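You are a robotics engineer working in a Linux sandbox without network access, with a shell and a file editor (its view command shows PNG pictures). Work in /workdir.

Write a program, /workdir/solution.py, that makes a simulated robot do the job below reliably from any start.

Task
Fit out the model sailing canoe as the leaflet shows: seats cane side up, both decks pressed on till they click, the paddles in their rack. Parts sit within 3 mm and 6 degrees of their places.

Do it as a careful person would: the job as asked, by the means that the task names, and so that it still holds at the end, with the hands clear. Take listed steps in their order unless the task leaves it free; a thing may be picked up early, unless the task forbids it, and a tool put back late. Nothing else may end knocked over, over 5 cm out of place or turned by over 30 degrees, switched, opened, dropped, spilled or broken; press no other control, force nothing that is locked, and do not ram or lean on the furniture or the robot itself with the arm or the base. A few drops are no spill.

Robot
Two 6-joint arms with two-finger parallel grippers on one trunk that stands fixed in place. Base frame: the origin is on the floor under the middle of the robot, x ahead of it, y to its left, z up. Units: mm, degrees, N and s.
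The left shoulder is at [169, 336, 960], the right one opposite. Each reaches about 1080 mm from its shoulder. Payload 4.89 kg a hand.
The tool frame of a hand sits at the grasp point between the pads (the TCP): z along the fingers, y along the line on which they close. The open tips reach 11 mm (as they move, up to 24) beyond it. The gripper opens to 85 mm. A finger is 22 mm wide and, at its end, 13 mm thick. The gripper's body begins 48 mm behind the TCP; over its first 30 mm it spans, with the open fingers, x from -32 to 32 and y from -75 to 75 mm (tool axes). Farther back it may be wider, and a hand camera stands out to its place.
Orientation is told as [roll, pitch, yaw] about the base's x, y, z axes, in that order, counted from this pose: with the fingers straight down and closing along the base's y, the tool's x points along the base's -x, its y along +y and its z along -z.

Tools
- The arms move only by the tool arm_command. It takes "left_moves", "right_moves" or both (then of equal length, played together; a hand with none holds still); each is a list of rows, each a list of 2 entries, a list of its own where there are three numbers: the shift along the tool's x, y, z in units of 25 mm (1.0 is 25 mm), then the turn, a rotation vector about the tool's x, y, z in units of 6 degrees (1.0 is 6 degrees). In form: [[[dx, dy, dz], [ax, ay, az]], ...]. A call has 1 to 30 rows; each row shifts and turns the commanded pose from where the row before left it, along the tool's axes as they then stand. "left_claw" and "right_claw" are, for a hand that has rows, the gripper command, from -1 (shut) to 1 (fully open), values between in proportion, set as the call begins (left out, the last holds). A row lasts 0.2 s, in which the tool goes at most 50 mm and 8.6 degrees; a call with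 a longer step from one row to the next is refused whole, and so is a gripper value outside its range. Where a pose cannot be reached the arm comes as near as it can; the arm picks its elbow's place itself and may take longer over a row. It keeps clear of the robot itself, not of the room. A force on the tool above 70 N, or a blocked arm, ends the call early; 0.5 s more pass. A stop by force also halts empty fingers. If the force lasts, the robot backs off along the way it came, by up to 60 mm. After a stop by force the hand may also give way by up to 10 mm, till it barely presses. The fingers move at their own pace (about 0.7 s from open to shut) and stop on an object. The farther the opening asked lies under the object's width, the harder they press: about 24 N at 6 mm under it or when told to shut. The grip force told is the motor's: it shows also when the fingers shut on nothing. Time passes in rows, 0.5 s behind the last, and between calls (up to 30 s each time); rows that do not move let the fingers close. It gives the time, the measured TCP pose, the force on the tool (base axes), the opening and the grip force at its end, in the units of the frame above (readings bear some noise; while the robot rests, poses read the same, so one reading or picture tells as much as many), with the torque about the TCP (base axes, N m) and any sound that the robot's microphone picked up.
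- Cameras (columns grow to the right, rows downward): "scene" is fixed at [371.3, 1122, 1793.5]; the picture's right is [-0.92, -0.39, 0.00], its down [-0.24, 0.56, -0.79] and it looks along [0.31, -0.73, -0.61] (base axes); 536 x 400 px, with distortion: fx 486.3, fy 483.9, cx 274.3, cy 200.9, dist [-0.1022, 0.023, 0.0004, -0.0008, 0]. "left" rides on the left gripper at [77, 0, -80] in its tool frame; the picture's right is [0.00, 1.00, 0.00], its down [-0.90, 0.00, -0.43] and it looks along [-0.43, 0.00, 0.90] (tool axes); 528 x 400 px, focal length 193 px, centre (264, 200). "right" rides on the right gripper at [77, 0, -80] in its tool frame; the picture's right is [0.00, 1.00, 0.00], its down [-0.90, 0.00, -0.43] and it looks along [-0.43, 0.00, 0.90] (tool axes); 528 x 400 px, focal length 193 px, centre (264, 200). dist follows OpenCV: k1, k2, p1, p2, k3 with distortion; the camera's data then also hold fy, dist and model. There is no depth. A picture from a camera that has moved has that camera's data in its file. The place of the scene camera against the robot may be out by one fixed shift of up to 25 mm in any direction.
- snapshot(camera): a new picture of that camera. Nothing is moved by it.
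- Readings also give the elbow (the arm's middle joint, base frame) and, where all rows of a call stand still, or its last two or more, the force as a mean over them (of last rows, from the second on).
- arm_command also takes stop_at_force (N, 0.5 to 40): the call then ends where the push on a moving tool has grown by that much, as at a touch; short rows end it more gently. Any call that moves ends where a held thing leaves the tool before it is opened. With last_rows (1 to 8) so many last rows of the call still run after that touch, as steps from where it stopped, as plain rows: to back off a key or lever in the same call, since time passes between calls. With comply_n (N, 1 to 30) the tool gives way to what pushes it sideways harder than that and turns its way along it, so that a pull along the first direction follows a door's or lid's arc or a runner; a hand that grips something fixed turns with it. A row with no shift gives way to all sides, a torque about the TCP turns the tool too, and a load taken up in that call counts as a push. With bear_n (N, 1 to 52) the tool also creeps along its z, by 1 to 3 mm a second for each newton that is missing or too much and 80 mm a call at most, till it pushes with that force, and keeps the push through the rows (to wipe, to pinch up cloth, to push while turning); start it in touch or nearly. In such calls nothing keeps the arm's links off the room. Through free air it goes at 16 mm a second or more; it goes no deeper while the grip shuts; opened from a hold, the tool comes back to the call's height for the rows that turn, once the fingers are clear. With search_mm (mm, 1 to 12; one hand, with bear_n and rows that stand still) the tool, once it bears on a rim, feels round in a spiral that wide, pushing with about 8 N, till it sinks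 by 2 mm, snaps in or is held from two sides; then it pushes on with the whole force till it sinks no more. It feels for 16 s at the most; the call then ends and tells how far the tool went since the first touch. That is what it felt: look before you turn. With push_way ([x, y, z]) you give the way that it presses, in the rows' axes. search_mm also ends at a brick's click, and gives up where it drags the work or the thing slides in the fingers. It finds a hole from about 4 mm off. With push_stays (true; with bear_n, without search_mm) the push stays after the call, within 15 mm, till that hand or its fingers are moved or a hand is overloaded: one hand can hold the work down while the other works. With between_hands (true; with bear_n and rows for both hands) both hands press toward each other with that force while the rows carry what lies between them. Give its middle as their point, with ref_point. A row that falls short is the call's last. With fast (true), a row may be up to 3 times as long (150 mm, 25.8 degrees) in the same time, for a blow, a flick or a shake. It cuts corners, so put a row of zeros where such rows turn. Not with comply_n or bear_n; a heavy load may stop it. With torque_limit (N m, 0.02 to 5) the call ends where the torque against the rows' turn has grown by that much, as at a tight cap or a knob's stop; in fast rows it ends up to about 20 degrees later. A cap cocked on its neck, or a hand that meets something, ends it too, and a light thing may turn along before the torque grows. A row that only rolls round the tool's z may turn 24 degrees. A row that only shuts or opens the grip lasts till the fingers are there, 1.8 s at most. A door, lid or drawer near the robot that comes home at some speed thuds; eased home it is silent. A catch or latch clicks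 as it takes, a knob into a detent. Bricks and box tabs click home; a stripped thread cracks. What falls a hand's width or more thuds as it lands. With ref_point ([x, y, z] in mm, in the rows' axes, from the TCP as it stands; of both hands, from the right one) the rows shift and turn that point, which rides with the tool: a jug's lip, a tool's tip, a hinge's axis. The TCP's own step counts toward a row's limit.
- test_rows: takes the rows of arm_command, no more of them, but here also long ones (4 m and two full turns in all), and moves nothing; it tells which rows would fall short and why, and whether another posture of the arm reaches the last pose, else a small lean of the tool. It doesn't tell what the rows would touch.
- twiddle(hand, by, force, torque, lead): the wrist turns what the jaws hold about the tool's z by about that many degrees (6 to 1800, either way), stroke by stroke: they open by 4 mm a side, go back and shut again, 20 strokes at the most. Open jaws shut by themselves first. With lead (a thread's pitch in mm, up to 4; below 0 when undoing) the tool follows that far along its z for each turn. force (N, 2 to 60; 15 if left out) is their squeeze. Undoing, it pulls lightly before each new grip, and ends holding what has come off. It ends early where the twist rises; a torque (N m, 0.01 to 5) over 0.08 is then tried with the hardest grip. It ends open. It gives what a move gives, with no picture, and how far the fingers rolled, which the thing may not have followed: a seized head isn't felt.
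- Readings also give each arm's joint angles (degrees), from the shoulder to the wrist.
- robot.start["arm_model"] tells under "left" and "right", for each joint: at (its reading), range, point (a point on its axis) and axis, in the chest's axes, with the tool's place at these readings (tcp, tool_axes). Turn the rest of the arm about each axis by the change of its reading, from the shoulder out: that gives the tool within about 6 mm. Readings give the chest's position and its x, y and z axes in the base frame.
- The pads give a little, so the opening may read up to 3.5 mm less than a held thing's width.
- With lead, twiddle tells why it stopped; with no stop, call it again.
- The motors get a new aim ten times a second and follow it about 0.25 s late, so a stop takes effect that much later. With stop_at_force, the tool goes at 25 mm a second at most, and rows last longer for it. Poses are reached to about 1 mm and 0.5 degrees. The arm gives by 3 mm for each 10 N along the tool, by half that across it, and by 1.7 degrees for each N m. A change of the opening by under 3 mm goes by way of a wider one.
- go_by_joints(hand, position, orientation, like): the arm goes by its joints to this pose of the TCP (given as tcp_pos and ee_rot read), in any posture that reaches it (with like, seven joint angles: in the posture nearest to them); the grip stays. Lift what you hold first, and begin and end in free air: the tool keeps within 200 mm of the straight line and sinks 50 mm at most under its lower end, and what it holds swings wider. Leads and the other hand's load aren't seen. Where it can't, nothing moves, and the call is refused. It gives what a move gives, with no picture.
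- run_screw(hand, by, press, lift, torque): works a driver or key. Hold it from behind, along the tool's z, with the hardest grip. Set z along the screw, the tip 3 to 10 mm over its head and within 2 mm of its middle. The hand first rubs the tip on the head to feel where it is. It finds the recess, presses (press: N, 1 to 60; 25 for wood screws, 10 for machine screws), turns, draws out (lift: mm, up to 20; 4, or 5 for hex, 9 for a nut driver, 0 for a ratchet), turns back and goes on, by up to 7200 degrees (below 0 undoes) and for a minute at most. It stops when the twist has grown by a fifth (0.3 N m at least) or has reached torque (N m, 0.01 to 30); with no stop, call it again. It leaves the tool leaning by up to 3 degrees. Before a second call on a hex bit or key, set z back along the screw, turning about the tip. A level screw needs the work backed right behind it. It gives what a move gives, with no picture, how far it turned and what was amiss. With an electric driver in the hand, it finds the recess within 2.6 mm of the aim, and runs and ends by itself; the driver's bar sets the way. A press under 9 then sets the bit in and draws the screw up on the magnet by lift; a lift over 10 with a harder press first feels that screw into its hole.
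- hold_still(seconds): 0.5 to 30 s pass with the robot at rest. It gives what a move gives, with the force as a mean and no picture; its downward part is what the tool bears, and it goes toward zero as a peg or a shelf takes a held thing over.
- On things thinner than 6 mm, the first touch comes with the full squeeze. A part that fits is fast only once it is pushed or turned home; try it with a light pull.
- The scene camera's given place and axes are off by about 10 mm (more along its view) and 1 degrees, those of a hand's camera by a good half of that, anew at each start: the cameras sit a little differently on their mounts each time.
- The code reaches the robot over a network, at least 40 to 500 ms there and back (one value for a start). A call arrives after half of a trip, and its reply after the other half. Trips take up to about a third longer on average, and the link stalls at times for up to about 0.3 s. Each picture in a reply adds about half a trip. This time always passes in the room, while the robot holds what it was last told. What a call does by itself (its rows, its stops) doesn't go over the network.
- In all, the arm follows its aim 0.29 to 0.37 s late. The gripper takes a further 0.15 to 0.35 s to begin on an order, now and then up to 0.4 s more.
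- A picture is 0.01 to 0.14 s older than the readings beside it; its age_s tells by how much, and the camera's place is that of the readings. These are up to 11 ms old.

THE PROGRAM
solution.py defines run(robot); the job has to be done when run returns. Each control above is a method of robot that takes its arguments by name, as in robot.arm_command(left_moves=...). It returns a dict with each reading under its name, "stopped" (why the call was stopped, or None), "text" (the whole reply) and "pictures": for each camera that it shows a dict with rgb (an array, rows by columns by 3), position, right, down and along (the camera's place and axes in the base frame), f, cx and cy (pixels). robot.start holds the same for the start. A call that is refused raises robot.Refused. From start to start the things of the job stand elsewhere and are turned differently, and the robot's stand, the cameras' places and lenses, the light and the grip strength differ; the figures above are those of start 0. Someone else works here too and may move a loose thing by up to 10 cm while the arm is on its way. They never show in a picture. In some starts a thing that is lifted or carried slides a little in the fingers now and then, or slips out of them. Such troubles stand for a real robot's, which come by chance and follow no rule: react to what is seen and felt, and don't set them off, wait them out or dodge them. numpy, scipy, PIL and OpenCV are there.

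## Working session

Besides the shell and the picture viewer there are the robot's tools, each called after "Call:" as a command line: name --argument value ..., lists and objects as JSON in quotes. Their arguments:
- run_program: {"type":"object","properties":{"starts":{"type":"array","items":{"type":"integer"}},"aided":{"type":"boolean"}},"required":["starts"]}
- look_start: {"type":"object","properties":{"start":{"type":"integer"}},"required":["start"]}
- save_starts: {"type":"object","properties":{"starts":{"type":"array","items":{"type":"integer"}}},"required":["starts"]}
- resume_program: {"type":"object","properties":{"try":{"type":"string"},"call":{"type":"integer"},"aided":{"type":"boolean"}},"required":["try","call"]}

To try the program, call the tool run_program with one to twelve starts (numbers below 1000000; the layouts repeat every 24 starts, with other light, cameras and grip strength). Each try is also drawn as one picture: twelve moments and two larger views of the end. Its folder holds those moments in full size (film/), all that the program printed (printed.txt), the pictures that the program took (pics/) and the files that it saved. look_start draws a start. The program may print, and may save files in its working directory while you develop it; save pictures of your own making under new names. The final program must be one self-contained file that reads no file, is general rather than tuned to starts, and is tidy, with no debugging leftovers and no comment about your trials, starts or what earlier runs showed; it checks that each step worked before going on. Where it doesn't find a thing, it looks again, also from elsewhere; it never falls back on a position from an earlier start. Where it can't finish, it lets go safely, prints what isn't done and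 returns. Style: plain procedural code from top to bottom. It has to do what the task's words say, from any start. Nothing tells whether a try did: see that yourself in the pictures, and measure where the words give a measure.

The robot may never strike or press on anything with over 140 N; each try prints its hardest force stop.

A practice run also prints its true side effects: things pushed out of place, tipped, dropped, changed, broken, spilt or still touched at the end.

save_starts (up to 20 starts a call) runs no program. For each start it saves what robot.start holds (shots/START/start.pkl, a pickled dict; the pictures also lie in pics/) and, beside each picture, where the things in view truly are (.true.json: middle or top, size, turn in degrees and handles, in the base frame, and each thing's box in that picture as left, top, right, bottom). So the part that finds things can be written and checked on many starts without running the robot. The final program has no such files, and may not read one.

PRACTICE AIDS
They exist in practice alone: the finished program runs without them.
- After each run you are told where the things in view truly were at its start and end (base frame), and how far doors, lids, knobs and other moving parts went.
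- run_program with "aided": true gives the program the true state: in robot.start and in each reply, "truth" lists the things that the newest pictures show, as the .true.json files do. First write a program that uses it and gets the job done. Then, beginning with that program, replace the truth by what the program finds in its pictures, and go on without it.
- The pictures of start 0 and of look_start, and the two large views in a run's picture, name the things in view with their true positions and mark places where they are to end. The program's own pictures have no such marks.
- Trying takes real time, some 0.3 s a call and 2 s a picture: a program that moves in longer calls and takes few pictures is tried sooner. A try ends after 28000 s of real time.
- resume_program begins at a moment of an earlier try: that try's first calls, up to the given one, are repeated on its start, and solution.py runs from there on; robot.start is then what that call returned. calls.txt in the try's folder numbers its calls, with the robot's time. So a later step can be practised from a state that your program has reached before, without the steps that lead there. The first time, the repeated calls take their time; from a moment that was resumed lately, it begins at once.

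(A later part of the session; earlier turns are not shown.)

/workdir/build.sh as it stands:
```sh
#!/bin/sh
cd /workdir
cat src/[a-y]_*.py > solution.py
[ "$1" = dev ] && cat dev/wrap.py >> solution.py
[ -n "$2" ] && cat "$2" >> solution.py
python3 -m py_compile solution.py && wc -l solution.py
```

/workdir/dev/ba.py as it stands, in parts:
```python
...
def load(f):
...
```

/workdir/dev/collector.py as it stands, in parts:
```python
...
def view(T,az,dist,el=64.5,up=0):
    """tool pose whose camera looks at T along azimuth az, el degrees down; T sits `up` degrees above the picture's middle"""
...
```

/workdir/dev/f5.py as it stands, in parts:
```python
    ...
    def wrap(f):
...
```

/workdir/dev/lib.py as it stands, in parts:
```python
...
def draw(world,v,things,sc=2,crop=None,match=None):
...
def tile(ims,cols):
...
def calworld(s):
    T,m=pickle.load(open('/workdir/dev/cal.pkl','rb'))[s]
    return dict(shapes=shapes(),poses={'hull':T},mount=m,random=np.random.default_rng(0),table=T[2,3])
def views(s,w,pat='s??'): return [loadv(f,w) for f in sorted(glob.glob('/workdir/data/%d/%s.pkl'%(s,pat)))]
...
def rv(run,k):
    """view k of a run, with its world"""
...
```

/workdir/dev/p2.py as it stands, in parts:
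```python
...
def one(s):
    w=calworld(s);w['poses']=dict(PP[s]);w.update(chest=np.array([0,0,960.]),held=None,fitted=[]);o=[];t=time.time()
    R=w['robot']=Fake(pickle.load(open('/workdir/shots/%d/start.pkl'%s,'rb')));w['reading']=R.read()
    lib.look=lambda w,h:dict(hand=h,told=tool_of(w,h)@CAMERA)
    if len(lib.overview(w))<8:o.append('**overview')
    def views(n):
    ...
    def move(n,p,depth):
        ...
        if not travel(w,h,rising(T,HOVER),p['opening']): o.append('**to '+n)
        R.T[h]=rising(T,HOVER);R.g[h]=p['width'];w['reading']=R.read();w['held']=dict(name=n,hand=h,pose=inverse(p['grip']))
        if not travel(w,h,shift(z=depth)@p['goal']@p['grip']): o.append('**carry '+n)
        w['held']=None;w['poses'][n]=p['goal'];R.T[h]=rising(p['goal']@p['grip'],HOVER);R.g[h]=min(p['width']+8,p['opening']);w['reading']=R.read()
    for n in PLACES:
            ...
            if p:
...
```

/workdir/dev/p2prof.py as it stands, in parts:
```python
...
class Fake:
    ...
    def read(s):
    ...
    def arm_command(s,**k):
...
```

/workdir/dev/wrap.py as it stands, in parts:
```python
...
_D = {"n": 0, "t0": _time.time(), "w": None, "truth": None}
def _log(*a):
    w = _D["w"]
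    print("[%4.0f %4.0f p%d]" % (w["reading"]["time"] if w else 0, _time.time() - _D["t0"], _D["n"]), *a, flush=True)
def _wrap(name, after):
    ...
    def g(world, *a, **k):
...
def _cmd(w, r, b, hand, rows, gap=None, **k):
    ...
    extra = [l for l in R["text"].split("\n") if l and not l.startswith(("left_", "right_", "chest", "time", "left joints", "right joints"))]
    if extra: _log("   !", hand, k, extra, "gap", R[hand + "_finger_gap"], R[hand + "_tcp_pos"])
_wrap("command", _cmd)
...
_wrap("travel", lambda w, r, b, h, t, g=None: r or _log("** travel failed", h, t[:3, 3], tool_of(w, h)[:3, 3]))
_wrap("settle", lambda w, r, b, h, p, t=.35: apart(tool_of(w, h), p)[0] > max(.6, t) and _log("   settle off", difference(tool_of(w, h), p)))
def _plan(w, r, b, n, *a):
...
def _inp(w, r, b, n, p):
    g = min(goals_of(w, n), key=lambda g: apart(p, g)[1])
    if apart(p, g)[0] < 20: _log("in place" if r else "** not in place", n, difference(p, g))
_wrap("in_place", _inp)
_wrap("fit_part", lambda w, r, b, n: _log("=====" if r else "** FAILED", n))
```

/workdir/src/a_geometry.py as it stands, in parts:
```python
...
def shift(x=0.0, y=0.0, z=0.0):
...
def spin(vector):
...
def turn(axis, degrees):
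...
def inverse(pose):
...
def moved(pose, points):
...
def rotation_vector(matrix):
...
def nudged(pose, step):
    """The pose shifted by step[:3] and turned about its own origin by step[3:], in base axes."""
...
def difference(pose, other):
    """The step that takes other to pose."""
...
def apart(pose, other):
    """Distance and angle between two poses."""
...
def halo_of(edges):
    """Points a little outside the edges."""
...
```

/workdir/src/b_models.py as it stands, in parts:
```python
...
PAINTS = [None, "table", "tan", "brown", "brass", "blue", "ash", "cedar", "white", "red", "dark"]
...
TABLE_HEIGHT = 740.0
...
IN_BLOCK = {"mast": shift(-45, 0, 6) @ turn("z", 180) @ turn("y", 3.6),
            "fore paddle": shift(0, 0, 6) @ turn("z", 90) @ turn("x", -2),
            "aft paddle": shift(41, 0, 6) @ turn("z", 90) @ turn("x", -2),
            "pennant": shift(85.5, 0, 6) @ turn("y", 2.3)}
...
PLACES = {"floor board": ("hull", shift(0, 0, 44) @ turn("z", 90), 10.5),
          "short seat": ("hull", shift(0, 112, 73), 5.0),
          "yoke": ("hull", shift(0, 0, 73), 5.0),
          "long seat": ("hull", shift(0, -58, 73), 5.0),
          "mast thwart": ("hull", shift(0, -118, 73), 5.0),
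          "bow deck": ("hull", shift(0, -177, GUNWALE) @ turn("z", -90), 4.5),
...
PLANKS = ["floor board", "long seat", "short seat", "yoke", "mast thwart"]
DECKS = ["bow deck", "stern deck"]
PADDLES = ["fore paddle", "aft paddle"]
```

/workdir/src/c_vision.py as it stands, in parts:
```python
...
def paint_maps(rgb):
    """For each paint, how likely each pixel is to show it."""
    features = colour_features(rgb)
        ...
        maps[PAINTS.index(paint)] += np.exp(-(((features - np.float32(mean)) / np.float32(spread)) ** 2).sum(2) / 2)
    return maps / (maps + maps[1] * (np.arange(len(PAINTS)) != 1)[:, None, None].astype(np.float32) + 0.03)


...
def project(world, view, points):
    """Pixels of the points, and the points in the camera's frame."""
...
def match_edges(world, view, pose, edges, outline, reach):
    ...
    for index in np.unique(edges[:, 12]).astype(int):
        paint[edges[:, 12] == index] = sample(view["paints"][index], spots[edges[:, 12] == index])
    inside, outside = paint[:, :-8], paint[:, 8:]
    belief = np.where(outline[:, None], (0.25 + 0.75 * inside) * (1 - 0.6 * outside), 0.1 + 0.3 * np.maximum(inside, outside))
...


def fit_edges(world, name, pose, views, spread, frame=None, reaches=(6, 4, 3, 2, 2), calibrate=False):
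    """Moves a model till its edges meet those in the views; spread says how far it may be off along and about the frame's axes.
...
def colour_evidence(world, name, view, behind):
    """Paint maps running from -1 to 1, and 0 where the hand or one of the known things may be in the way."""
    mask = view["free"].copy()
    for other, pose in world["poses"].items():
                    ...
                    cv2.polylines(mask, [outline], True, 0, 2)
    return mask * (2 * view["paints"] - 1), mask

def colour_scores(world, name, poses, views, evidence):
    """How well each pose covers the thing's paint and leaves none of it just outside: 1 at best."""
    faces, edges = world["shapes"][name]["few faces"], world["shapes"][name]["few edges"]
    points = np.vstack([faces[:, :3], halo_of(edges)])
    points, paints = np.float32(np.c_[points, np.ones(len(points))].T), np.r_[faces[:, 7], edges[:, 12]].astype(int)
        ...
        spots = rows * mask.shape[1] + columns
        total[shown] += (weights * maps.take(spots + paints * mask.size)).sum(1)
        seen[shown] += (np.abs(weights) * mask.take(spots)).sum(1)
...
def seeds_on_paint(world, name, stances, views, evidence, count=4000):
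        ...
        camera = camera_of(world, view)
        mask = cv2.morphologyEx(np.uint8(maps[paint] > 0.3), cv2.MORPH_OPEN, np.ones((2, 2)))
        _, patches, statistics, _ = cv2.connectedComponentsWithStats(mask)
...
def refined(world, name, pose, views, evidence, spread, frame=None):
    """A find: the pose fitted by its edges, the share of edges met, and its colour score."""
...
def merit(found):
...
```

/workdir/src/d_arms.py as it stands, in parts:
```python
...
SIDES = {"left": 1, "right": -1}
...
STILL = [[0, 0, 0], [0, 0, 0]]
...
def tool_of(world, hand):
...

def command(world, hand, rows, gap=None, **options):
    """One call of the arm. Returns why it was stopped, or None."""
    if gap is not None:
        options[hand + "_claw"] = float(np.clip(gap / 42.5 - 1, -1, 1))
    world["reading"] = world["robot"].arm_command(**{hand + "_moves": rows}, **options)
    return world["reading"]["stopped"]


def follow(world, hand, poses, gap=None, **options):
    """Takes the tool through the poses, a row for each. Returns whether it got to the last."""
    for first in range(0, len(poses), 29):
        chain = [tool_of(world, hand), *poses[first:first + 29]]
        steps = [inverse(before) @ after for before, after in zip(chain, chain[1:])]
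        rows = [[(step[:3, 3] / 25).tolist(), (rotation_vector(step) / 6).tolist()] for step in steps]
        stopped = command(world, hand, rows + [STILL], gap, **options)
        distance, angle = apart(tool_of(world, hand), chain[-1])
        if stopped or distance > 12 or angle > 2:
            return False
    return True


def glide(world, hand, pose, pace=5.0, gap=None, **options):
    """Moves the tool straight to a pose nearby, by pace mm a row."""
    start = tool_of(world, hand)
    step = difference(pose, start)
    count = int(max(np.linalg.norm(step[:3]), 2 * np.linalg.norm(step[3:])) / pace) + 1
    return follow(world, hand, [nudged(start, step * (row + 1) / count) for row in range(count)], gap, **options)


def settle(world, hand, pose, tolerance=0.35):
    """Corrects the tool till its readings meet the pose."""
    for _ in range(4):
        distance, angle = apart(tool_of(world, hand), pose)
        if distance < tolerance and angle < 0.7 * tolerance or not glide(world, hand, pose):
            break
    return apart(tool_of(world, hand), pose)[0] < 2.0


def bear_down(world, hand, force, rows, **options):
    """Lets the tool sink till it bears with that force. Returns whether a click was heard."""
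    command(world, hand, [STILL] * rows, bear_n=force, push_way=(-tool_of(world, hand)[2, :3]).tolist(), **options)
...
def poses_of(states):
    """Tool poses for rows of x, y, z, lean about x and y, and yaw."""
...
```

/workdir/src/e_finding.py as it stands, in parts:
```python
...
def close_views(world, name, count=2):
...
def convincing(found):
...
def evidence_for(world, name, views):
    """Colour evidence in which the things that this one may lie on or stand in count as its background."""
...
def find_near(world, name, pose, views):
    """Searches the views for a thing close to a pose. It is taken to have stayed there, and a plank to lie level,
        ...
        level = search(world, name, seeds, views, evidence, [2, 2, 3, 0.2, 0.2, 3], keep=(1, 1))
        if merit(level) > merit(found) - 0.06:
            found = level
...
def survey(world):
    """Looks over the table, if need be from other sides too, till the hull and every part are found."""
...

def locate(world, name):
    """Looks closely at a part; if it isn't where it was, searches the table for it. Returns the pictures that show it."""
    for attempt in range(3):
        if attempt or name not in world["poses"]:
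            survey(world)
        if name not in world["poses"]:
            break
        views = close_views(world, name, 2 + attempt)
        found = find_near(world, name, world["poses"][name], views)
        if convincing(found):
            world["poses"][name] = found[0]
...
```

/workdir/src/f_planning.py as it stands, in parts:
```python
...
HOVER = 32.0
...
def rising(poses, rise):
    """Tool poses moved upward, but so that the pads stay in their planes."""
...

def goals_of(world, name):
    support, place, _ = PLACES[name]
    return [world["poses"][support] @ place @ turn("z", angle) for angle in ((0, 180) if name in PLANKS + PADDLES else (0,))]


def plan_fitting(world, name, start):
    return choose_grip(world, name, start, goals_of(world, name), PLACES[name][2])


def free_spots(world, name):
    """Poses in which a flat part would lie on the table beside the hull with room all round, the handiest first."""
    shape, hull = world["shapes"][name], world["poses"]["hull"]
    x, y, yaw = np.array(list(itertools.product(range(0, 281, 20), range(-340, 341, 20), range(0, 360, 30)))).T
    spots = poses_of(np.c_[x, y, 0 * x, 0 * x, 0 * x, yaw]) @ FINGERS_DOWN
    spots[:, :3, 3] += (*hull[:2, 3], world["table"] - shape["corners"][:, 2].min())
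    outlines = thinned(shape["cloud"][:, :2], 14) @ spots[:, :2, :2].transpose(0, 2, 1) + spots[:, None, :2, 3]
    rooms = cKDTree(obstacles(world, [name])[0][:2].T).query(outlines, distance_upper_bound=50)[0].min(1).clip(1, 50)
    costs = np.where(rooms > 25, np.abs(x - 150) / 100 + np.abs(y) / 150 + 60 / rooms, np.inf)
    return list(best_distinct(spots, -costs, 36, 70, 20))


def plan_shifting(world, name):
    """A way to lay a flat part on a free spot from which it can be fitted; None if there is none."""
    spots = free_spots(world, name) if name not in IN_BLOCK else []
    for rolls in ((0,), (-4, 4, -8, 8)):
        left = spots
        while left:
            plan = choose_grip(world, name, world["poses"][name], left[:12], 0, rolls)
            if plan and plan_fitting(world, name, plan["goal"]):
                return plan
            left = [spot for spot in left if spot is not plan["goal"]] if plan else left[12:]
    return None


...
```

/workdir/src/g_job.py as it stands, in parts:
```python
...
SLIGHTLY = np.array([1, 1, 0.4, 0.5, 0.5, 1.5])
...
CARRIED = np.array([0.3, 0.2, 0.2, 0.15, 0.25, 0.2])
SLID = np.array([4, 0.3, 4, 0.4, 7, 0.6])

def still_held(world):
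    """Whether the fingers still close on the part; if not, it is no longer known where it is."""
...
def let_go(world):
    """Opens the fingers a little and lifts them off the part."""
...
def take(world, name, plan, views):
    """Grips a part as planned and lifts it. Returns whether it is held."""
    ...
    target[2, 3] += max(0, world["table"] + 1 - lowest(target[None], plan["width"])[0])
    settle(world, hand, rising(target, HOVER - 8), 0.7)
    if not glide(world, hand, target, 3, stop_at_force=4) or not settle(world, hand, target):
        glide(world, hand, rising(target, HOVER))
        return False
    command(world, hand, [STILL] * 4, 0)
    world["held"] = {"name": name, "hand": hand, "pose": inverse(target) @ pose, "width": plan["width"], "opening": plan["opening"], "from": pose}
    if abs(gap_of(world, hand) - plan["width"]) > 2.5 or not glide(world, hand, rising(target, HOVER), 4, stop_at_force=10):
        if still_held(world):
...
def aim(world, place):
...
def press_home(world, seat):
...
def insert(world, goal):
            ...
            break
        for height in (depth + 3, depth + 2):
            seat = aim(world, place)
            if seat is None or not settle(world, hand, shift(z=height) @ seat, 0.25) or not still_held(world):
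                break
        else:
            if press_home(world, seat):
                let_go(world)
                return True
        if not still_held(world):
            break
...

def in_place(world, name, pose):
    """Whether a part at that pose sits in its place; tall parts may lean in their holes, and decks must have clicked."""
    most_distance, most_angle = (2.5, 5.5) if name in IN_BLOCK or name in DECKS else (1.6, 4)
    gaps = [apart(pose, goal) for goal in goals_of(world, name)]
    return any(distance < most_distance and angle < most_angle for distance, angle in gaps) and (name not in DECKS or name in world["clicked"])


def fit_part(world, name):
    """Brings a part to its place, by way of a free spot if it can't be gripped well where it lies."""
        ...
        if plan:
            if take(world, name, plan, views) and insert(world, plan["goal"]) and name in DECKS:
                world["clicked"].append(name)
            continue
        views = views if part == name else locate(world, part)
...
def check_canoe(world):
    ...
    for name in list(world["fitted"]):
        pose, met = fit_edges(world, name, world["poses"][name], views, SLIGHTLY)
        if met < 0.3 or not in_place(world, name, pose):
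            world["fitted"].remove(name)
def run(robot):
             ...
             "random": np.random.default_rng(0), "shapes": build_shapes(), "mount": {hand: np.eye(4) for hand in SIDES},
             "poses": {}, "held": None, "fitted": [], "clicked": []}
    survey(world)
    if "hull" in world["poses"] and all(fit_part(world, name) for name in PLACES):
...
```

```bash
cd /workdir && python3 - <<'EOF'
import re
p='src/d_arms.py';s=open(p).read()
a=s.index('def command(');b=s.index('def bear_down(')
s=s[:a]+'''def command(world, hand, rows, gap=None, **options):
    """One call of the arm. Returns why it was stopped, or None.

    Rows count from the pose that the arm was last told, which it meets only to a millimetre or so;
    that pose is kept, and drawn toward the readings a little with each call.
    """
    if gap is not None:
        options[hand + "_claw"] = float(np.clip(gap / 42.5 - 1, -1, 1))
    world["reading"] = world["robot"].arm_command(**{hand + "_moves": rows}, **options)
    told, tool = world["told"][hand], tool_of(world, hand)
    for way, angle in rows:
        told = told @ shift(*np.multiply(way, 25)) @ spin(np.multiply(angle, 6))
    lost = world["reading"]["stopped"] or "bear_n" in options or apart(tool, told)[0] > 2.5
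    world["told"][hand] = nudged(told, difference(tool, told) * (1 if lost else 0.25))
    return world["reading"]["stopped"]


def follow(world, hand, poses, gap=None, **options):
    """Takes the tool through the poses, a row for each. Returns whether it got to the last."""
    for first in range(0, len(poses), 29):
        chain = [world["told"][hand], *poses[first:first + 29]]
        steps = [inverse(before) @ after for before, after in zip(chain, chain[1:])]
        rows = [[(step[:3, 3] / 25).tolist(), (rotation_vector(step) / 6).tolist()] for step in steps]
        stopped = command(world, hand, rows + [STILL], gap, **options)
        distance, angle = apart(tool_of(world, hand), chain[-1])
        if stopped or distance > 12 or angle > 2:
            return False
    return True


def glide(world, hand, pose, pace=5.0, gap=None, **options):
    """Moves the tool straight to a pose nearby, by pace mm a row."""
    start = world["told"][hand]
    step = difference(pose, start)
    count = int(max(np.linalg.norm(step[:3]), 2 * np.linalg.norm(step[3:])) / pace) + 1
    return follow(world, hand, [nudged(start, step * (row + 1) / count) for row in range(count)], gap, **options)


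def settle(world, hand, pose, point):
    """Approaches the pose anew till a point that rides with the tool is right over its place."""
    for attempt in range(10):
        miss = (moved(tool_of(world, hand), point) - moved(pose, point))[:2]
        off = np.abs(miss) > 0.25 + 0.02 * attempt
        if not off.any() or not follow(world, hand, [shift(*-1.5 * np.sign(miss) * off) @ pose, pose]):
            break


'''+s[b:]
open(p,'w').write(s)
EOF
cat > dev/x_settle.py <<'EOF'


def run(robot):
    np.set_printoptions(precision=1, suppress=True, linewidth=200)
    w = {"robot": robot, "reading": robot.start, "chest": np.array(robot.start["chest position"]), "table": TABLE_HEIGHT,
         "random": np.random.default_rng(0), "shapes": {}, "poses": {}, "held": None}
    w["told"] = {h: tool_of(w, h) for h in SIDES}
    h = "left"
    f = open("log.txt", "w")
    r = np.random.default_rng(1)
    glide(w, h, poses_of([700, 100, 1050, 0, 0, 0])[0], 25)
    for i in range(14):
        T = poses_of(np.array([700, 100, 950, 0, 0, 0]) + r.normal(size=6) * (10, 20, 3, 3 * (i % 2), 3 * (i % 2), 5))[0]
        glide(w, h, shift(z=20) @ T, 15); glide(w, h, T)
        log = [difference(tool_of(w, h), T)[:2]]
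        fo = follow
        def spy(*a, **k):
            x = fo(*a, **k); log.append(difference(tool_of(w, h), T)[:2]); return x
        globals()["follow"] = spy
        settle(w, h, T, np.zeros(3))
        globals()["follow"] = fo
        print(*log, "rot", difference(tool_of(w, h), T)[3:], file=f)
        o = []
        for n in (3, 6):
            bear_down(w, h, 3, n); o.append(difference(tool_of(w, h), T))
        print("        bear", *o, file=f, flush=True)
EOF
./build.sh "" dev/x_settle.py; (for i in $(seq 12); do sleep 10; ps -eo pid,rss,pcpu,cmd --sort=-rss | head -5; done > /tmp/ps.txt 2>&1 &)
```

```text
1471 solution.py
```

Call:
run_program --starts '[4,5]' --aided true

```text
start 4: the program ran to its end; ended at 162 s after 103 calls; force stops 0; side effects: none; picture: runs/018_start4/film.png
truly, at the start (base frame, mm): short seat middle [830.0, 384.0, 744.0], turned 102.0 degrees; carrying yoke middle [930.0, 274.0, 760.0], turned -77.0 degrees; long seat middle [942.0, 218.0, 760.0], turned -77.0 degrees; mast thwart middle [759.0, 385.0, 744.0], turned -7.0 degrees; floor board middle [911.0, 37.0, 744.0], turned -93.0 degrees; mast middle [947.0, -204.0, 838.0], turned -96.0 degrees; pennant middle [925.0, -405.0, 783.0], turned 84.0 degrees; paddle middle [936.0, -302.0, 811.0], turned -6.0 degrees; paddle middle [932.0, -343.0, 811.0], turned -6.0 degrees; bow deck middle [769.0, -314.0, 752.0], turned -176.0 degrees; stern deck middle [666.0, 313.0, 752.0], turned -119.0 degrees; canoe hull middle [722.0, 10.0, 789.0], turned -90.0 degrees
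truly, at the end (base frame, mm): short seat middle [830.0, 384.0, 744.0], turned 102.0 degrees; carrying yoke middle [930.0, 274.0, 760.0], turned -77.0 degrees; long seat middle [942.0, 218.0, 760.0], turned -77.0 degrees; mast thwart middle [759.0, 385.0, 744.0], turned -7.0 degrees; floor board middle [911.0, 37.0, 744.0], turned -93.0 degrees; mast middle [947.0, -204.0, 838.0], turned -96.0 degrees; pennant middle [925.0, -405.0, 783.0], turned 84.0 degrees; paddle middle [936.0, -302.0, 811.0], turned -6.0 degrees; paddle middle [932.0, -343.0, 811.0], turned -6.0 degrees; bow deck middle [769.0, -314.0, 752.0], turned -176.0 degrees; stern deck middle [666.0, 313.0, 752.0], turned -119.0 degrees; canoe hull middle [722.0, 10.0, 789.0], turned -90.0 degrees; parts rest middle [920.0, 318.0, 748.0], turned -77.0 degrees; canoe leaflet middle [1121.0, 53.0, 873.0], turned -94.0 degrees

start 5: the program ran to its end; ended at 166 s after 90 calls; force stops 0; side effects: none; picture: runs/018_start5/film.png
truly, at the start (base frame, mm): short seat middle [963.0, 315.0, 747.0], turned 136.0 degrees; carrying yoke middle [896.0, 224.0, 760.0], turned -90.0 degrees; long seat middle [896.0, 166.0, 760.0], turned -90.0 degrees; mast thwart middle [976.0, 170.0, 744.0], turned -170.0 degrees; floor board middle [926.0, 12.0, 744.0], turned -28.0 degrees; mast middle [844.0, -159.0, 838.0], turned -89.0 degrees; pennant middle [850.0, -361.0, 783.0], turned 91.0 degrees; paddle middle [847.0, -257.0, 811.0], turned 1.0 degrees; paddle middle [848.0, -298.0, 811.0], turned 1.0 degrees; bow deck middle [720.0, -306.0, 752.0], turned -60.0 degrees; stern deck middle [797.0, 388.0, 752.0], turned -23.0 degrees; parts block middle [847.0, -259.0, 751.0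], turned -89.0 degrees; wooden triangle middle [804.0, -525.0, 748.0], turned -42.0 degrees; canoe hull middle [722.0, 10.0, 789.0], turned -90.0 degrees; parts rest middle [895.0, 269.0, 748.0], turned -90.0 degrees
truly, at the end (base frame, mm): short seat middle [963.0, 315.0, 747.0], turned 136.0 degrees; carrying yoke middle [896.0, 224.0, 760.0], turned -90.0 degrees; long seat middle [896.0, 166.0, 760.0], turned -90.0 degrees; mast thwart middle [976.0, 170.0, 744.0], turned -170.0 degrees; floor board middle [926.0, 12.0, 744.0], turned -28.0 degrees; mast middle [844.0, -159.0, 838.0], turned -89.0 degrees; pennant middle [850.0, -361.0, 783.0], turned 91.0 degrees; paddle middle [847.0, -257.0, 811.0], turned 1.0 degrees; paddle middle [848.0, -298.0, 811.0], turned 1.0 degrees; bow deck middle [720.0, -306.0, 752.0], turned -60.0 degrees; stern deck middle [797.0, 388.0, 752.0], turned -23.0 degrees; canoe hull middle [722.0, 10.0, 789.0], turned -90.0 degrees; parts rest middle [895.0, 269.0, 748.0], turned -90.0 degrees; parts block middle [847.0, -259.0, 751.0], turned -89.0 degrees; wooden triangle middle [804.0, -525.0, 748.0], turned -42.0 degrees
```

```bash
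cd /workdir; cat runs/018_start4/log.txt runs/018_start5/log.txt; sed -n 21,30p /tmp/ps.txt | cut -c1-200
```

```text
[ 0.1 -0.7] [-0.3  0.3] rot [-0.   0.2  0.1]
        bear [-0.3  0.4 -3.5 -0.   0.2  0.1] [ -0.5   0.6 -11.2  -0.    0.2   0.1]
[ 0.5 -0.5] [0.1 0.5] [0.3 0.1] rot [ 0.2 -0.   0.1]
        bear [ 0.3 -0.2 -4.   0.2 -0.   0.1] [  0.3  -0.  -11.1   0.2  -0.    0.1]
[-0.1  0.8] [0.3 0.2] rot [ 0.   0.1 -0.1]
        bear [ 0.1  0.1 -4.7  0.1  0.1 -0.2] [  0.3   0.2 -12.6   0.    0.   -0.2]
[0.9 0.8] [-0.1  0. ] rot [-0.2 -0.2  0.2]
        bear [-0.2  0.1 -3.3 -0.2 -0.2  0.2] [ -0.1   0.  -10.8  -0.2  -0.2   0.2]
[-0.7  0.6] [0.2 0.4] [-0.1  0.9] [ 0.4 -0.4] [-0.6 -0.3] [-0.2  0.2] rot [-0.2 -0.1 -0.1]
        bear [-0.2  0.1 -4.7 -0.2 -0.1 -0.1] [  0.1  -0.  -11.9  -0.2  -0.1  -0.1]
[-0.9 -0.2] [0.3 0.6] [-0.6  1.1] [-0.1 -0.5] [ 0.9 -0.1] [ 0.5 -0.2] [ 0.  -1.2] [0.3 0.3] rot [ 0.1  0.3 -0.4]
        bear [ 0.3  0.5 -3.6  0.1  0.3 -0.4] [  0.2   0.5 -11.    0.1   0.3  -0.4]
[-0.3 -0.1] [ 0.  -0.2] rot [-0.2 -0.3  0. ]
        bear [ 0.1 -0.3 -4.  -0.2 -0.3  0. ] [  0.1  -0.4 -11.6  -0.2  -0.3   0. ]
[ 0.5 -1.3] [ 0.  -0.6] [-0.3  0.3] [ 0.  -0.6] [-0.3 -0.1] rot [-0.2  0.1  0. ]
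        bear [-0.2  0.1 -3.8 -0.2  0.1  0. ] [ -0.3  -0.  -11.4  -0.2   0.1   0. ]
[ 0.7 -0.1] [ 0.6 -0.1] [1.1 0.2] [0.2 0.9] [-0.   0.4] [-0.1  0.9] [0.1 0.1] rot [-0.1 -0.2  0. ]
        bear [-0.  -0.  -3.5 -0.1 -0.2  0. ] [ -0.    0.2 -11.2  -0.1  -0.2   0. ]
[ 1.2 -0.8] [0.7 0.1] [-0.2 -0.1] rot [ 0.3 -0.2  0.4]
        bear [ 0.3 -1.2 -3.7  0.4 -0.2  0.4] [  0.3  -1.  -11.5   0.4  -0.2   0.4]
[0.1 0.6] [ 0.1 -0.2] rot [-0.4 -0.1 -0.2]
        bear [ 0.1 -0.2 -2.6 -0.4  0.  -0.2] [ -0.1  -0.2 -10.2  -0.4  -0.1  -0.2]
[0.3 1.2] [ 0.5 -0.7] [-1.   0.5] [ 0.4 -0.8] [-0.7 -0.3] [-0.1  0.9] [ 0.1 -0.1] rot [-0.2 -0.3  0.1]
        bear [-0.2 -0.2 -2.7 -0.2 -0.3  0.1] [  0.1   0.  -10.1  -0.2  -0.3   0.1]
[ 0.4 -0.6] [-1.2 -0.4] [-0.5 -0.2] [0.7 0.2] [-0.2 -0.3] [ 0.6 -0.4] [0.2 0.9] [-0.1 -0.2] rot [ 0.3  0.1 -0.1]
        bear [-0.6  0.2 -4.   0.3  0.1 -0.1] [ -0.3  -0.  -11.3   0.3   0.1  -0.1]
[1.1 0.2] [ 0.  -0.4] [ 0.  -0.3] rot [-0.2  0.1  0. ]
        bear [ 0.1  0.  -3.9 -0.2  0.1  0. ] [  0.2  -0.4 -11.2  -0.2   0.1   0. ]
[0.4 0.4] [ 0.1 -0.2] rot [-0.2 -0.3  0.3]
        bear [ 0.2 -0.3 -2.9 -0.2 -0.3  0.3] [  0.2  -0.3 -11.2  -0.2  -0.3   0.3]
[-0.  -0.2] rot [ 0.   0.1 -0.3]
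        bear [ 0.2 -0.2 -3.7  0.   0.1 -0.3] [  0.3  -0.2 -10.9   0.    0.1  -0.3]
[ 0.6 -0.2] [ 0.3 -0.9] [-0.3  0.3] [0.2 1.1] [ 0.8 -0.2] [ 0.7 -0.3] [-0.1  0.1] rot [ 0.   0.  -0.2]
        bear [-0.4 -0.1 -4.2  0.   0.  -0.2] [ -0.1  -0.2 -11.5   0.    0.   -0.2]
[0.3 0.6] [-0.1 -0.2] rot [ 0.1 -0.1  0.4]
        bear [-0.3 -0.2 -4.3  0.1 -0.1  0.4] [ -0.1  -0.1 -11.9   0.1  -0.1   0.4]
[-0.2  0.6] [-0.5 -0.3] [-0.6 -0.4] [ 0.1 -0.7] [0.8 0.6] [0.  0.6] [-0.2  0.3] rot [ 0.1 -0.1  0. ]
        bear [-0.3  0.4 -4.1  0.1 -0.1  0. ] [ -0.1   0.3 -11.7   0.1  -0.1   0. ]
[-0.2 -0.2] rot [-0.3  0.  -0.2]
        bear [-0.1 -0.3 -4.2 -0.3  0.  -0.2] [ -0.1  -0.3 -12.4  -0.3   0.   -0.2]
[0.4 0.8] [ 0.2 -0.3] [ 0.1 -0.3] [0.4 0.7] [0.  0.4] [0.  0.4] [-0.5 -0.2] [-0.4  0.4] rot [0.1 0.1 0.3]
        bear [-0.4  0.3 -4.1  0.1  0.1  0.3] [ -0.4   0.3 -11.2   0.1  -0.    0.3]
[-1.3 -0.7] [-0.2 -0.2] rot [-0.2 -0.  -0.1]
        bear [-0.1 -0.3 -4.4 -0.2 -0.  -0.1] [  0.2  -0.3 -11.6  -0.2  -0.   -0.1]
[0.3 0.6] [-0.9 -0.1] [-0.  -0.3] [-0.2 -0.1] rot [ 0.1  0.1 -0.1]
        bear [ 0.1 -0.2 -4.   0.1  0.1 -0.1] [ -0.3  -0.2 -10.9   0.1   0.1  -0.1]
[ 0.9 -0.3] [-0.9 -0.9] [ 0.7 -0.5] [-0.3 -0.1] rot [ 0.1 -0.1  0.2]
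        bear [ 0.   0.2 -4.2  0.1 -0.1  0.2] [  0.    0.1 -10.9   0.1  -0.1   0.2]
[0.1 0. ] rot [ 0.1 -0.1 -0.4]
        bear [-0.2  0.1 -3.8  0.1 -0.1 -0.4] [  0.2  -0.1 -11.1   0.1  -0.1  -0.4]
[0.6 0.5] [0.8 0.6] [-0.3  0.1] rot [-0.6 -0.1  0.3]
        bear [-0.2  0.8 -4.2 -0.6 -0.1  0.3] [  0.2   0.7 -11.3  -0.6  -0.1   0.3]
[ 0.2 -0.2] rot [ 0.2  0.3 -0.3]
        bear [-0.3 -0.4 -4.3  0.2  0.3 -0.3] [  0.   -0.3 -11.6   0.2   0.3  -0.3]
[0.7 0.5] [0.5 0.4] [0.6 0.6] [-0.2 -0.2] rot [-0.3 -0.1 -0.3]
        bear [-0.1 -0.2 -3.8 -0.3 -0.1 -0.3] [  0.   -0.3 -11.4  -0.3  -0.1  -0.3]
  PID   RSS %CPU CMD
    1 15024  0.4 /process_api --firecracker-init --addr 0.0.0.0:2024 --max-ws-buffer-size 32768 --block-local-connections --log-vsock-port 5002 --control-vsock-port 5001 --listen-vsock-port 2024 --tcp
  PID   RSS %CPU CMD
    1 15024  0.4 /process_api --firecracker-init --addr 0.0.0.0:2024 --max-ws-buffer-size 32768 --block-local-connections --log-vsock-port 5002 --control-vsock-port 5001 --listen-vsock-port 2024 --tcp
```

```bash
cd /workdir/dev && export OMP_NUM_THREADS=1 OPENBLAS_NUM_THREADS=1 && python3 - <<'EOF'
from lib import *
PP=pickle.load(open('poses.pkl','rb'))
for s in range(24):
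    for n in PLANKS+DECKS:
        T=PP[s][n];p=np.degrees(np.arcsin(T[2,0]));r=np.degrees(np.arcsin(T[2,1]))
        if abs(p)>2 or abs(r)>3: print(s,n,'pitch %.0f roll %.0f z %.1f'%(p,r,T[2,3]))
EOF
cat f5.py
```

```text
0 short seat pitch -1 roll 23 z 749.0
3 yoke pitch -1 roll -4 z 759.8
5 short seat pitch 4 roll -3 z 746.6
5 yoke pitch -1 roll -4 z 759.9
6 short seat pitch 5 roll 9 z 747.5
7 yoke pitch -1 roll -3 z 760.0
7 mast thwart pitch 16 roll -6 z 753.2
8 short seat pitch 6 roll 2 z 747.2
9 short seat pitch -23 roll 13 z 760.1
11 short seat pitch -10 roll 14 z 757.3
11 yoke pitch -1 roll -4 z 760.3
11 mast thwart pitch -1 roll 3 z 744.8
13 short seat pitch -1 roll -17 z 747.8
14 mast thwart pitch 0 roll 40 z 753.8
15 short seat pitch -12 roll 11 z 759.4
17 yoke pitch -1 roll -3 z 760.1
18 yoke pitch -1 roll -3 z 759.6
18 mast thwart pitch -14 roll 26 z 754.3
19 short seat pitch 18 roll 5 z 759.5
20 yoke pitch -1 roll -3 z 759.5
20 mast thwart pitch -1 roll 5 z 743.9
21 yoke pitch -1 roll -4 z 760.0
22 mast thwart pitch 6 roll -5 z 747.8
from lib import *
import lib
from multiprocessing import Pool
cv2.setNumThreads(1);shapes();PP=pickle.load(open('poses.pkl','rb'))
def one(s):
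    w=calworld(s);w['fitted']=[];V=views(s,w);P=PP[s];o=[];t=time.time();log=[]
    f0,f1=lib.find,lib.find_near
    def wrap(f):
        def g(w,n,*v): r=f(w,n,*v);log.append((n,r[1],r[2]));return r
        return g
    lib.find,lib.find_near=wrap(f0),wrap(f1)
    lib.find_things(w,V);lib.find,lib.find_near=f0,f1
    Q={n:(a,b) for n,a,b in log}
    for n in P:
        if n=='hull': continue
        if n not in w['poses']: o.append('**%s missing %s'%(n,np.round(Q.get(n,0),2)));continue
        d=symdiff(n,w['poses'][n],P[n]);q,c=Q.get(n,(1,1))
        o+=['%s%s %.0f/%.0f q%.2f c%.2f'%('**' if d[0]>3 or d[1]>6 else '',n[:5],*d,q,c)]*int(d[0]>3+3*(n=='leaflet') or d[1]>6 or q+c<1.2 and n not in IN_BLOCK and n!='leaflet')
    return '%d %.0fs '%(s,time.time()-t)+'|'.join(o)+' dark %.2f %.2f '%tuple(socket_darkness(w,n,V) if n in w['poses'] else 9 for n in DECKS)+' '.join('%.1f/%.1f'%Q.get(n,(0,0)) for n in ['leaflet'])
with Pool(2) as p:
    for r in p.imap(one,map(int,sys.argv[1:])): print(r)
```

```bash
cd /workdir && python3 - <<'EOF'
def sub(p,*pairs):
    s=open(p).read()
    for a,b in pairs:
        assert s.count(a)>=1,(p,a)
        s=s.replace(a,b)
    open(p,'w').write(s)
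sub('src/d_arms.py',('world["told"]','world["commanded"]'),
('''    told, tool = world["commanded"][hand], tool_of(world, hand)
    for way, angle in rows:
        told = told @ shift(*np.multiply(way, 25)) @ spin(np.multiply(angle, 6))
    lost = world["reading"]["stopped"] or "bear_n" in options or apart(tool, told)[0] > 2.5
    world["commanded"][hand] = nudged(told, difference(tool, told) * (1 if lost else 0.25))
''','''    pose, tool = world["commanded"][hand], tool_of(world, hand)
    for way, angle in rows:
        pose = pose @ shift(*np.multiply(way, 25)) @ spin(np.multiply(angle, 6))
    lost = world["reading"]["stopped"] or "bear_n" in options or apart(tool, pose)[0] > 2.5
    world["commanded"][hand] = nudged(pose, difference(tool, pose) * (1 if lost else 0.25))
'''))
sub('src/c_vision.py',
('''    """For each paint, how likely each pixel is to show it."""''','''    """For each paint, how likely each pixel is to show it, from 0 to 255."""'''),
('''    return maps / (maps + maps[1] * (np.arange(len(PAINTS)) != 1)[:, None, None].astype(np.float32) + 0.03)''',
'''    return np.array([np.uint8(255 * one / (one + maps[1] * (paint != "table") + 0.03)) for paint, one in zip(PAINTS, maps)])'''),
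('''spots[edges[:, 12] == index])
''','''spots[edges[:, 12] == index]) / 255
'''),
('''    """Paint maps running from -1 to 1, and 0 where the hand or one of the known things may be in the way."""
    mask = view["free"].copy()''','''    """Paint maps running from -128 to 127, and 0 where the hand or one of the known things may be in the way."""
    mask = np.int8(view["free"])'''),
('''    return mask * (2 * view["paints"] - 1), mask''','''    return mask * (view["paints"] - 128).view(np.int8), mask'''),
('''    faces, edges = world["shapes"][name]["few faces"], world["shapes"][name]["few edges"]
    points = np.vstack([faces[:, :3], halo_of(edges)])''','''    if len(poses) > 500:
        return np.concatenate([colour_scores(world, name, half, views, evidence) for half in np.array_split(poses, 2)])
    faces, edges = world["shapes"][name]["few faces"], world["shapes"][name]["few edges"]
    points = np.vstack([faces[:, :3], halo_of(edges)])'''),
('''maps.take(spots + paints * mask.size)).sum(1)''','''maps.take(spots + paints * mask.size)).sum(1) / 127'''),
('maps[paint] > 0.3','maps[paint] > 38'))
sub('src/e_finding.py',
('merit(found) - 0.06:','merit(found) - (0.2 if name == "yoke" else 0.06):'),
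('''def locate(world, name):
    """Looks closely at a part; if it isn't where it was, searches the table for it. Returns the pictures that show it."""
    for attempt in range(3):
        if attempt or name not in world["poses"]:
            survey(world)
        if name not in world["poses"]:
            break
        views = close_views(world, name, 2 + attempt)
        found = find_near(world, name, world["poses"][name], views)
''','''def goals_of(world, name):
    support, place, _ = PLACES[name]
    return [world["poses"][support] @ place @ turn("z", angle) for angle in ((0, 180) if name in PLANKS + PADDLES else (0,))]


def in_place(world, name, pose):
    """Whether a part at that pose sits in its place; tall parts may lean in their holes, and decks must have clicked."""
    most_distance, most_angle = (2.5, 5.5) if name in IN_BLOCK or name in DECKS else (1.8, 3)
    gaps = [apart(pose, goal) for goal in goals_of(world, name)] if PLACES[name][0] in world["poses"] else []
    return any(distance < most_distance and angle < most_angle for distance, angle in gaps) and (name not in DECKS or name in world["clicked"])


def find_seated(world, name, views):
    """Fits a part to the views in the few ways in which it can be off once it has been put in its place."""
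    goal = min(goals_of(world, name), key=lambda goal: apart(goal, world["poses"][name])[1])
    spread = [0.03, 1, 2, 0.05, 3, 1.5] if name in PLANKS else [0.1, 0.1, 2, 3, 3, 4]
    return refined(world, name, goal, views, evidence_for(world, name, views), spread, goal)


def locate(world, name):
    """Looks closely at a part; if it isn't where it was, searches the table for it. Returns the pictures that show it."""
    for attempt in range(3):
        if attempt or name not in world["poses"]:
            survey(world)
        if name not in world["poses"]:
            break
        views = close_views(world, name, 2 + attempt)
        if not views:
            continue
        found = find_seated(world, name, views) if name in world["put in"] else None
        if not (found and convincing(found) and in_place(world, name, found[0])):
            found = find_near(world, name, world["poses"][name], views)
'''),
(' and (name not in DECKS or name in world["clicked"])',' and name in world["put in"]'),
('''    """Whether a part at that pose sits in its place; tall parts may lean in their holes, and decks must have clicked."""''',
'''    """Whether a part was felt to go home and, at that pose, sits in its place; tall parts may lean in their holes."""'''),
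('''    gaps = [apart(pose, goal) for goal in goals_of(world, name)] if PLACES[name][0] in world["poses"] else []
    return any(distance < most_distance and angle < most_angle for distance, angle in gaps) and name in world["put in"]
''','''    gaps = [apart(pose, goal) for goal in goals_of(world, name)] if name in world["put in"] else []
    return any(distance < most_distance and angle < most_angle for distance, angle in gaps)
'''))
sub('src/f_planning.py',('''def goals_of(world, name):
    support, place, _ = PLACES[name]
    return [world["poses"][support] @ place @ turn("z", angle) for angle in ((0, 180) if name in PLANKS + PADDLES else (0,))]


''',''))
s=open('src/g_job.py').read()
a=s.index('def in_place(');b=s.index('def fit_part(')
open('src/g_job.py','w').write(s[:a]+s[b:])
sub('src/g_job.py',
('''    settle(world, hand, rising(target, HOVER - 8), 0.7)
    if not glide(world, hand, target, 3, stop_at_force=4) or not settle(world, hand, target):
        glide(world, hand, rising(target, HOVER))
        return False
    command(world, hand, [STILL] * 4, 0)
    world["held"] = {"name": name, "hand": hand, "pose": inverse(target) @ pose, "width": plan["width"], "opening": plan["opening"], "from": pose}
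''','''    glide(world, hand, rising(target, HOVER - 8))
    if not glide(world, hand, target, 3, stop_at_force=4):
        glide(world, hand, rising(target, HOVER))
        return False
    left_over = difference(inverse(tool_of(world, hand)) @ target, np.eye(4)) * ALONG_PADS
    command(world, hand, [STILL] * 4, 0)
    world["held"] = {"name": name, "hand": hand, "pose": nudged(np.eye(4), left_over) @ inverse(target) @ pose,
                     "width": plan["width"], "opening": plan["opening"], "from": pose}
    world["put in"].discard(name)
'''),
('''SLID = np''','''ALONG_PADS = np.array([1, 0, 1, 0, 1, 0])
SLID = np'''),
('''        for height in (depth + 3, depth + 2):
            seat = aim(world, place)
            if seat is None or not settle(world, hand, shift(z=height) @ seat, 0.25) or not still_held(world):
                break
        else:
            if press_home(world, seat):
                let_go(world)
                return True
''','''        for height in (depth + 4, depth + 2.5):
            seat = aim(world, place)
            if seat is None or not glide(world, hand, shift(z=height) @ seat, stop_at_force=4) or not still_held(world):
                break
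        else:
            settle(world, hand, shift(z=height) @ seat, held["pose"][:3, 3])
            if press_home(world, seat):
                world["put in"].add(held["name"])
                let_go(world)
                return True
'''),
('''            if take(world, name, plan, views) and insert(world, plan["goal"]) and name in DECKS:
                world["clicked"].append(name)
''','''            if take(world, name, plan, views):
                insert(world, plan["goal"])
'''),
('''        pose, met = fit_edges(world, name, world["poses"][name], views, SLIGHTLY)
        if met < 0.3 or not in_place(world, name, pose):''','''        pose, met, _ = find_seated(world, name, views)
        if met < 0.3 or not in_place(world, name, pose):'''),
('''"fitted": [], "clicked": []}
''','''"put in": set(), "fitted": []}
    world["commanded"] = {hand: tool_of(world, hand) for hand in SIDES}
'''))
sub('dev/wrap.py',
('''_wrap("settle", lambda w, r, b, h, p, t=.35: apart(tool_of(w, h), p)[0] > max(.6, t) and _log("   settle off", difference(tool_of(w, h), p)))''',
'''_wrap("find_seated", lambda w, r, b, n, v: _log("seated", n, min((difference(r[0], g) for g in goals_of(w, n)), key=lambda d: abs(d[5])), "met %.2f col %.2f" % r[1:], [x.get("id") for x in v]))'''),
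('''    g = min(goals_of(w, n), key=lambda g: apart(p, g)[1])
    if apart(p, g)[0] < 20: _log("in place" if r else "** not in place", n, difference(p, g))''',
'''    if n in w["put in"] and not r: _log("** not in place", n, min((difference(p, g) for g in goals_of(w, n)), key=lambda d: abs(d[5])))'''),
('''    print("[%4.0f %4.0f p%d]" % (w["reading"]["time"] if w else 0, _time.time() - _D["t0"], _D["n"]), *a, flush=True)''',
'''    print("[%4.0f %4.0f p%d]" % (w["reading"]["time"] if w else 0, _time.time() - _D["t0"], _D["n"]), *a, file=_F, flush=True)'''),
('''def _log(''','''_F = open("log.txt", "w")
def _log('''),
('''if extra: _log("   !", hand, k, extra,''','''if extra: _log("   !", hand, [x for x in k if x != "push_way"], extra,'''),
('''_log("=====" if r else "** FAILED", n))''','''_log("=====" if r else "** FAILED", n, __import__("resource").getrusage(0).ru_maxrss // 1024, "MB"))'''))
sub('dev/p2.py',("w['reading']=R.read()\n    lib.look","w['reading']=R.read();w['commanded']=R.T.copy()\n    lib.look"),
("R.g[h]=p['width'];","R.g[h]=p['width'];w['commanded']=R.T.copy();"),("R.g[h]=min(p['width']+8,p['opening']);","R.g[h]=min(p['width']+8,p['opening']);w['commanded']=R.T.copy();"))
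EOF
grep -n "cv2.fillConvexPoly(mask, outline" src/c_vision.py; cd dev; export OMP_NUM_THREADS=1 OPENBLAS_NUM_THREADS=1; python3 f5.py 0 4 && python3 - <<'EOF'
from lib import *
for ks in ((38,39),(44,45),(50,51),(56,57),(64,65),(70,71),(22,23),(30,31)):
    w,_=rv(15,ks[0]);V=[rv(15,k)[1] for k in ks];n={22:'floor board',30:'short seat'}.get(ks[0],'yoke')
    r=find_seated(w,n,V);print(n,min((difference(r[0], g) for g in goals_of(w, n)), key=lambda d: abs(d[5])),r[1:])
EOF
cd ..; ./build.sh dev
```

```text
182:                    cv2.fillConvexPoly(mask, outline, 0)
1520 solution.pymultiprocessing.pool.RemoteTraceback: 
"""
Traceback (most recent call last):
  File "/workdir/dev/f5.py", line 12, in one
    lib.find_things(w,V);lib.find,lib.find_near=f0,f1
    ~~~~~~~~~~~~~~~^^^^^
  File "/workdir/src/e_finding.py", line 170, in find_things
    for name in [name for name in poses if name not in ("hull", *world["fitted"], world["held"] and world["held"]["name"])]:
                                                                                  ~~~~~^^^^^^^^
KeyError: 'held'
"""

The above exception was the direct cause of the following exception:

Traceback (most recent call last):
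  File "/workdir/dev/f5.py", line 21, in <module>
    for r in p.imap(one,map(int,sys.argv[1:])): print(r)
             ~~~~~~^^^^^^^^^^^^^^^^^^^^^^^^^^^
KeyError: 'held'
```

```bash
cd /workdir/dev; sed -i "s/table=T\[2,3\])/table=T[2,3],held=None,fitted=[],**{'put in':set()})/" lib.py; export OMP_NUM_THREADS=1 OPENBLAS_NUM_THREADS=1; python3 f5.py 0 4 ; python3 - <<'EOF'
from lib import *
for ks in ((38,39),(44,45),(50,51),(56,57),(64,65),(70,71),(22,23),(30,31)):
    w,_=rv(15,ks[0]);V=[rv(15,k)[1] for k in ks];n={22:'floor board',30:'short seat'}.get(ks[0],'yoke')
    r=find_seated(w,n,V);print(n,min((difference(r[0], g) for g in goals_of(w, n)), key=lambda d: abs(d[5])),r[1:])
EOF
cd ..; ./build.sh dev
```

```text
0 35s  dark -0.03 1.40 0.9/0.9
4 32s  dark -0.03 1.26 0.9/0.9
yoke [ 0.    0.74  0.38  0.   -1.53  0.51] (np.float64(0.49422936628384173), np.float64(0.5623312923867205))
yoke [ 0.   -0.21  0.49  0.   -1.58  0.44] (np.float64(0.6096556759587012), np.float64(0.551480375052513))
yoke [ 0.    0.19  2.51 -0.    0.26  0.03] (np.float64(0.48254612992672524), np.float64(0.5223568414334184))
yoke [-0.    0.8   0.46  0.   -2.29 -0.22] (np.float64(0.5588247076450379), np.float64(0.5280180617073247))
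yoke [ 0.    0.26  2.6  -0.    0.75 -0.46] (np.float64(0.5532431605598872), np.float64(0.5160956604740035))
yoke [-0.    0.37 -0.05 -0.   -0.19 -0.  ] (np.float64(0.612870880996463), np.float64(0.5299015309595612))
floor board [ 0.54 -0.   -0.36 -0.02 -0.   -0.04] (np.float64(0.8025036778474542), np.float64(0.6559961773893025))
short seat [ 0.    0.26 -0.03  0.   -0.5  -0.26] (np.float64(0.7634089823862923), np.float64(0.788029043830595))
1520 solution.py
```

```bash
cd /workdir/dev; export OMP_NUM_THREADS=1 OPENBLAS_NUM_THREADS=1; python3 - <<'EOF'
from lib import *
ims=[]
for ks in ((38,39),(44,45),(50,51),(56,57),(64,65),(70,71)):
    w,_=rv(15,ks[0]);V=[rv(15,k)[1] for k in ks];n='yoke'
    goal = min(goals_of(w, n), key=lambda goal: apart(goal, w["poses"][n])[1])
    ev=evidence_for(w,n,V)
    r=refined(w,n,goal,V,ev,[.03,.5,.03,.05,.05,.7],goal);r2=find_seated(w,n,V)
    print(difference(r[0],goal),np.round(r[1:],2),np.round(r2[1:],2))
    for sg in (1,-1):
        g=goal@shift(sg*1.5,0,2.5)@turn('y',-sg*3.4);r3=refined(w,n,g,V,ev,[.03,.5,.03,.05,.05,.7],g);print('    alt',np.round(r3[1:],2))
    if ks[0] in(50,64):
      for v in V:
        c=project(w,v,goal[:3,3][None])[0][0]
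        ims+=[draw(w,v,{},4,(130,*c)),draw(w,v,{n:goal},4,(130,*c))]
cv2.imwrite('/tmp/a.png',tile(ims,4))
EOF
```

```text
[-0.    0.58 -0.   -0.    0.    0.4 ] [0.52 0.55] [0.49 0.56]
    alt [0.45 0.56]
    alt [0.48 0.59]
[-0.   -0.25  0.   -0.    0.    0.18] [0.65 0.55] [0.61 0.55]
    alt [0.58 0.54]
    alt [0.46 0.59]
[ 0.    0.03  0.   -0.    0.   -0.19] [0.43 0.49] [0.48 0.52]
    alt [0.52 0.52]
    alt [0.54 0.56]
[-0.    0.73  0.    0.   -0.    0.22] [0.54 0.56] [0.56 0.53]
    alt [0.45 0.59]
    alt [0.44 0.59]
[ 0.   -0.18  0.   -0.   -0.    0.05] [0.48 0.5 ] [0.55 0.52]
    alt [0.51 0.54]
    alt [0.48 0.54]
[-0.    0.33 -0.   -0.    0.    0.08] [0.63 0.53] [0.61 0.53]
    alt [0.49 0.51]
    alt [0.51 0.58]
```

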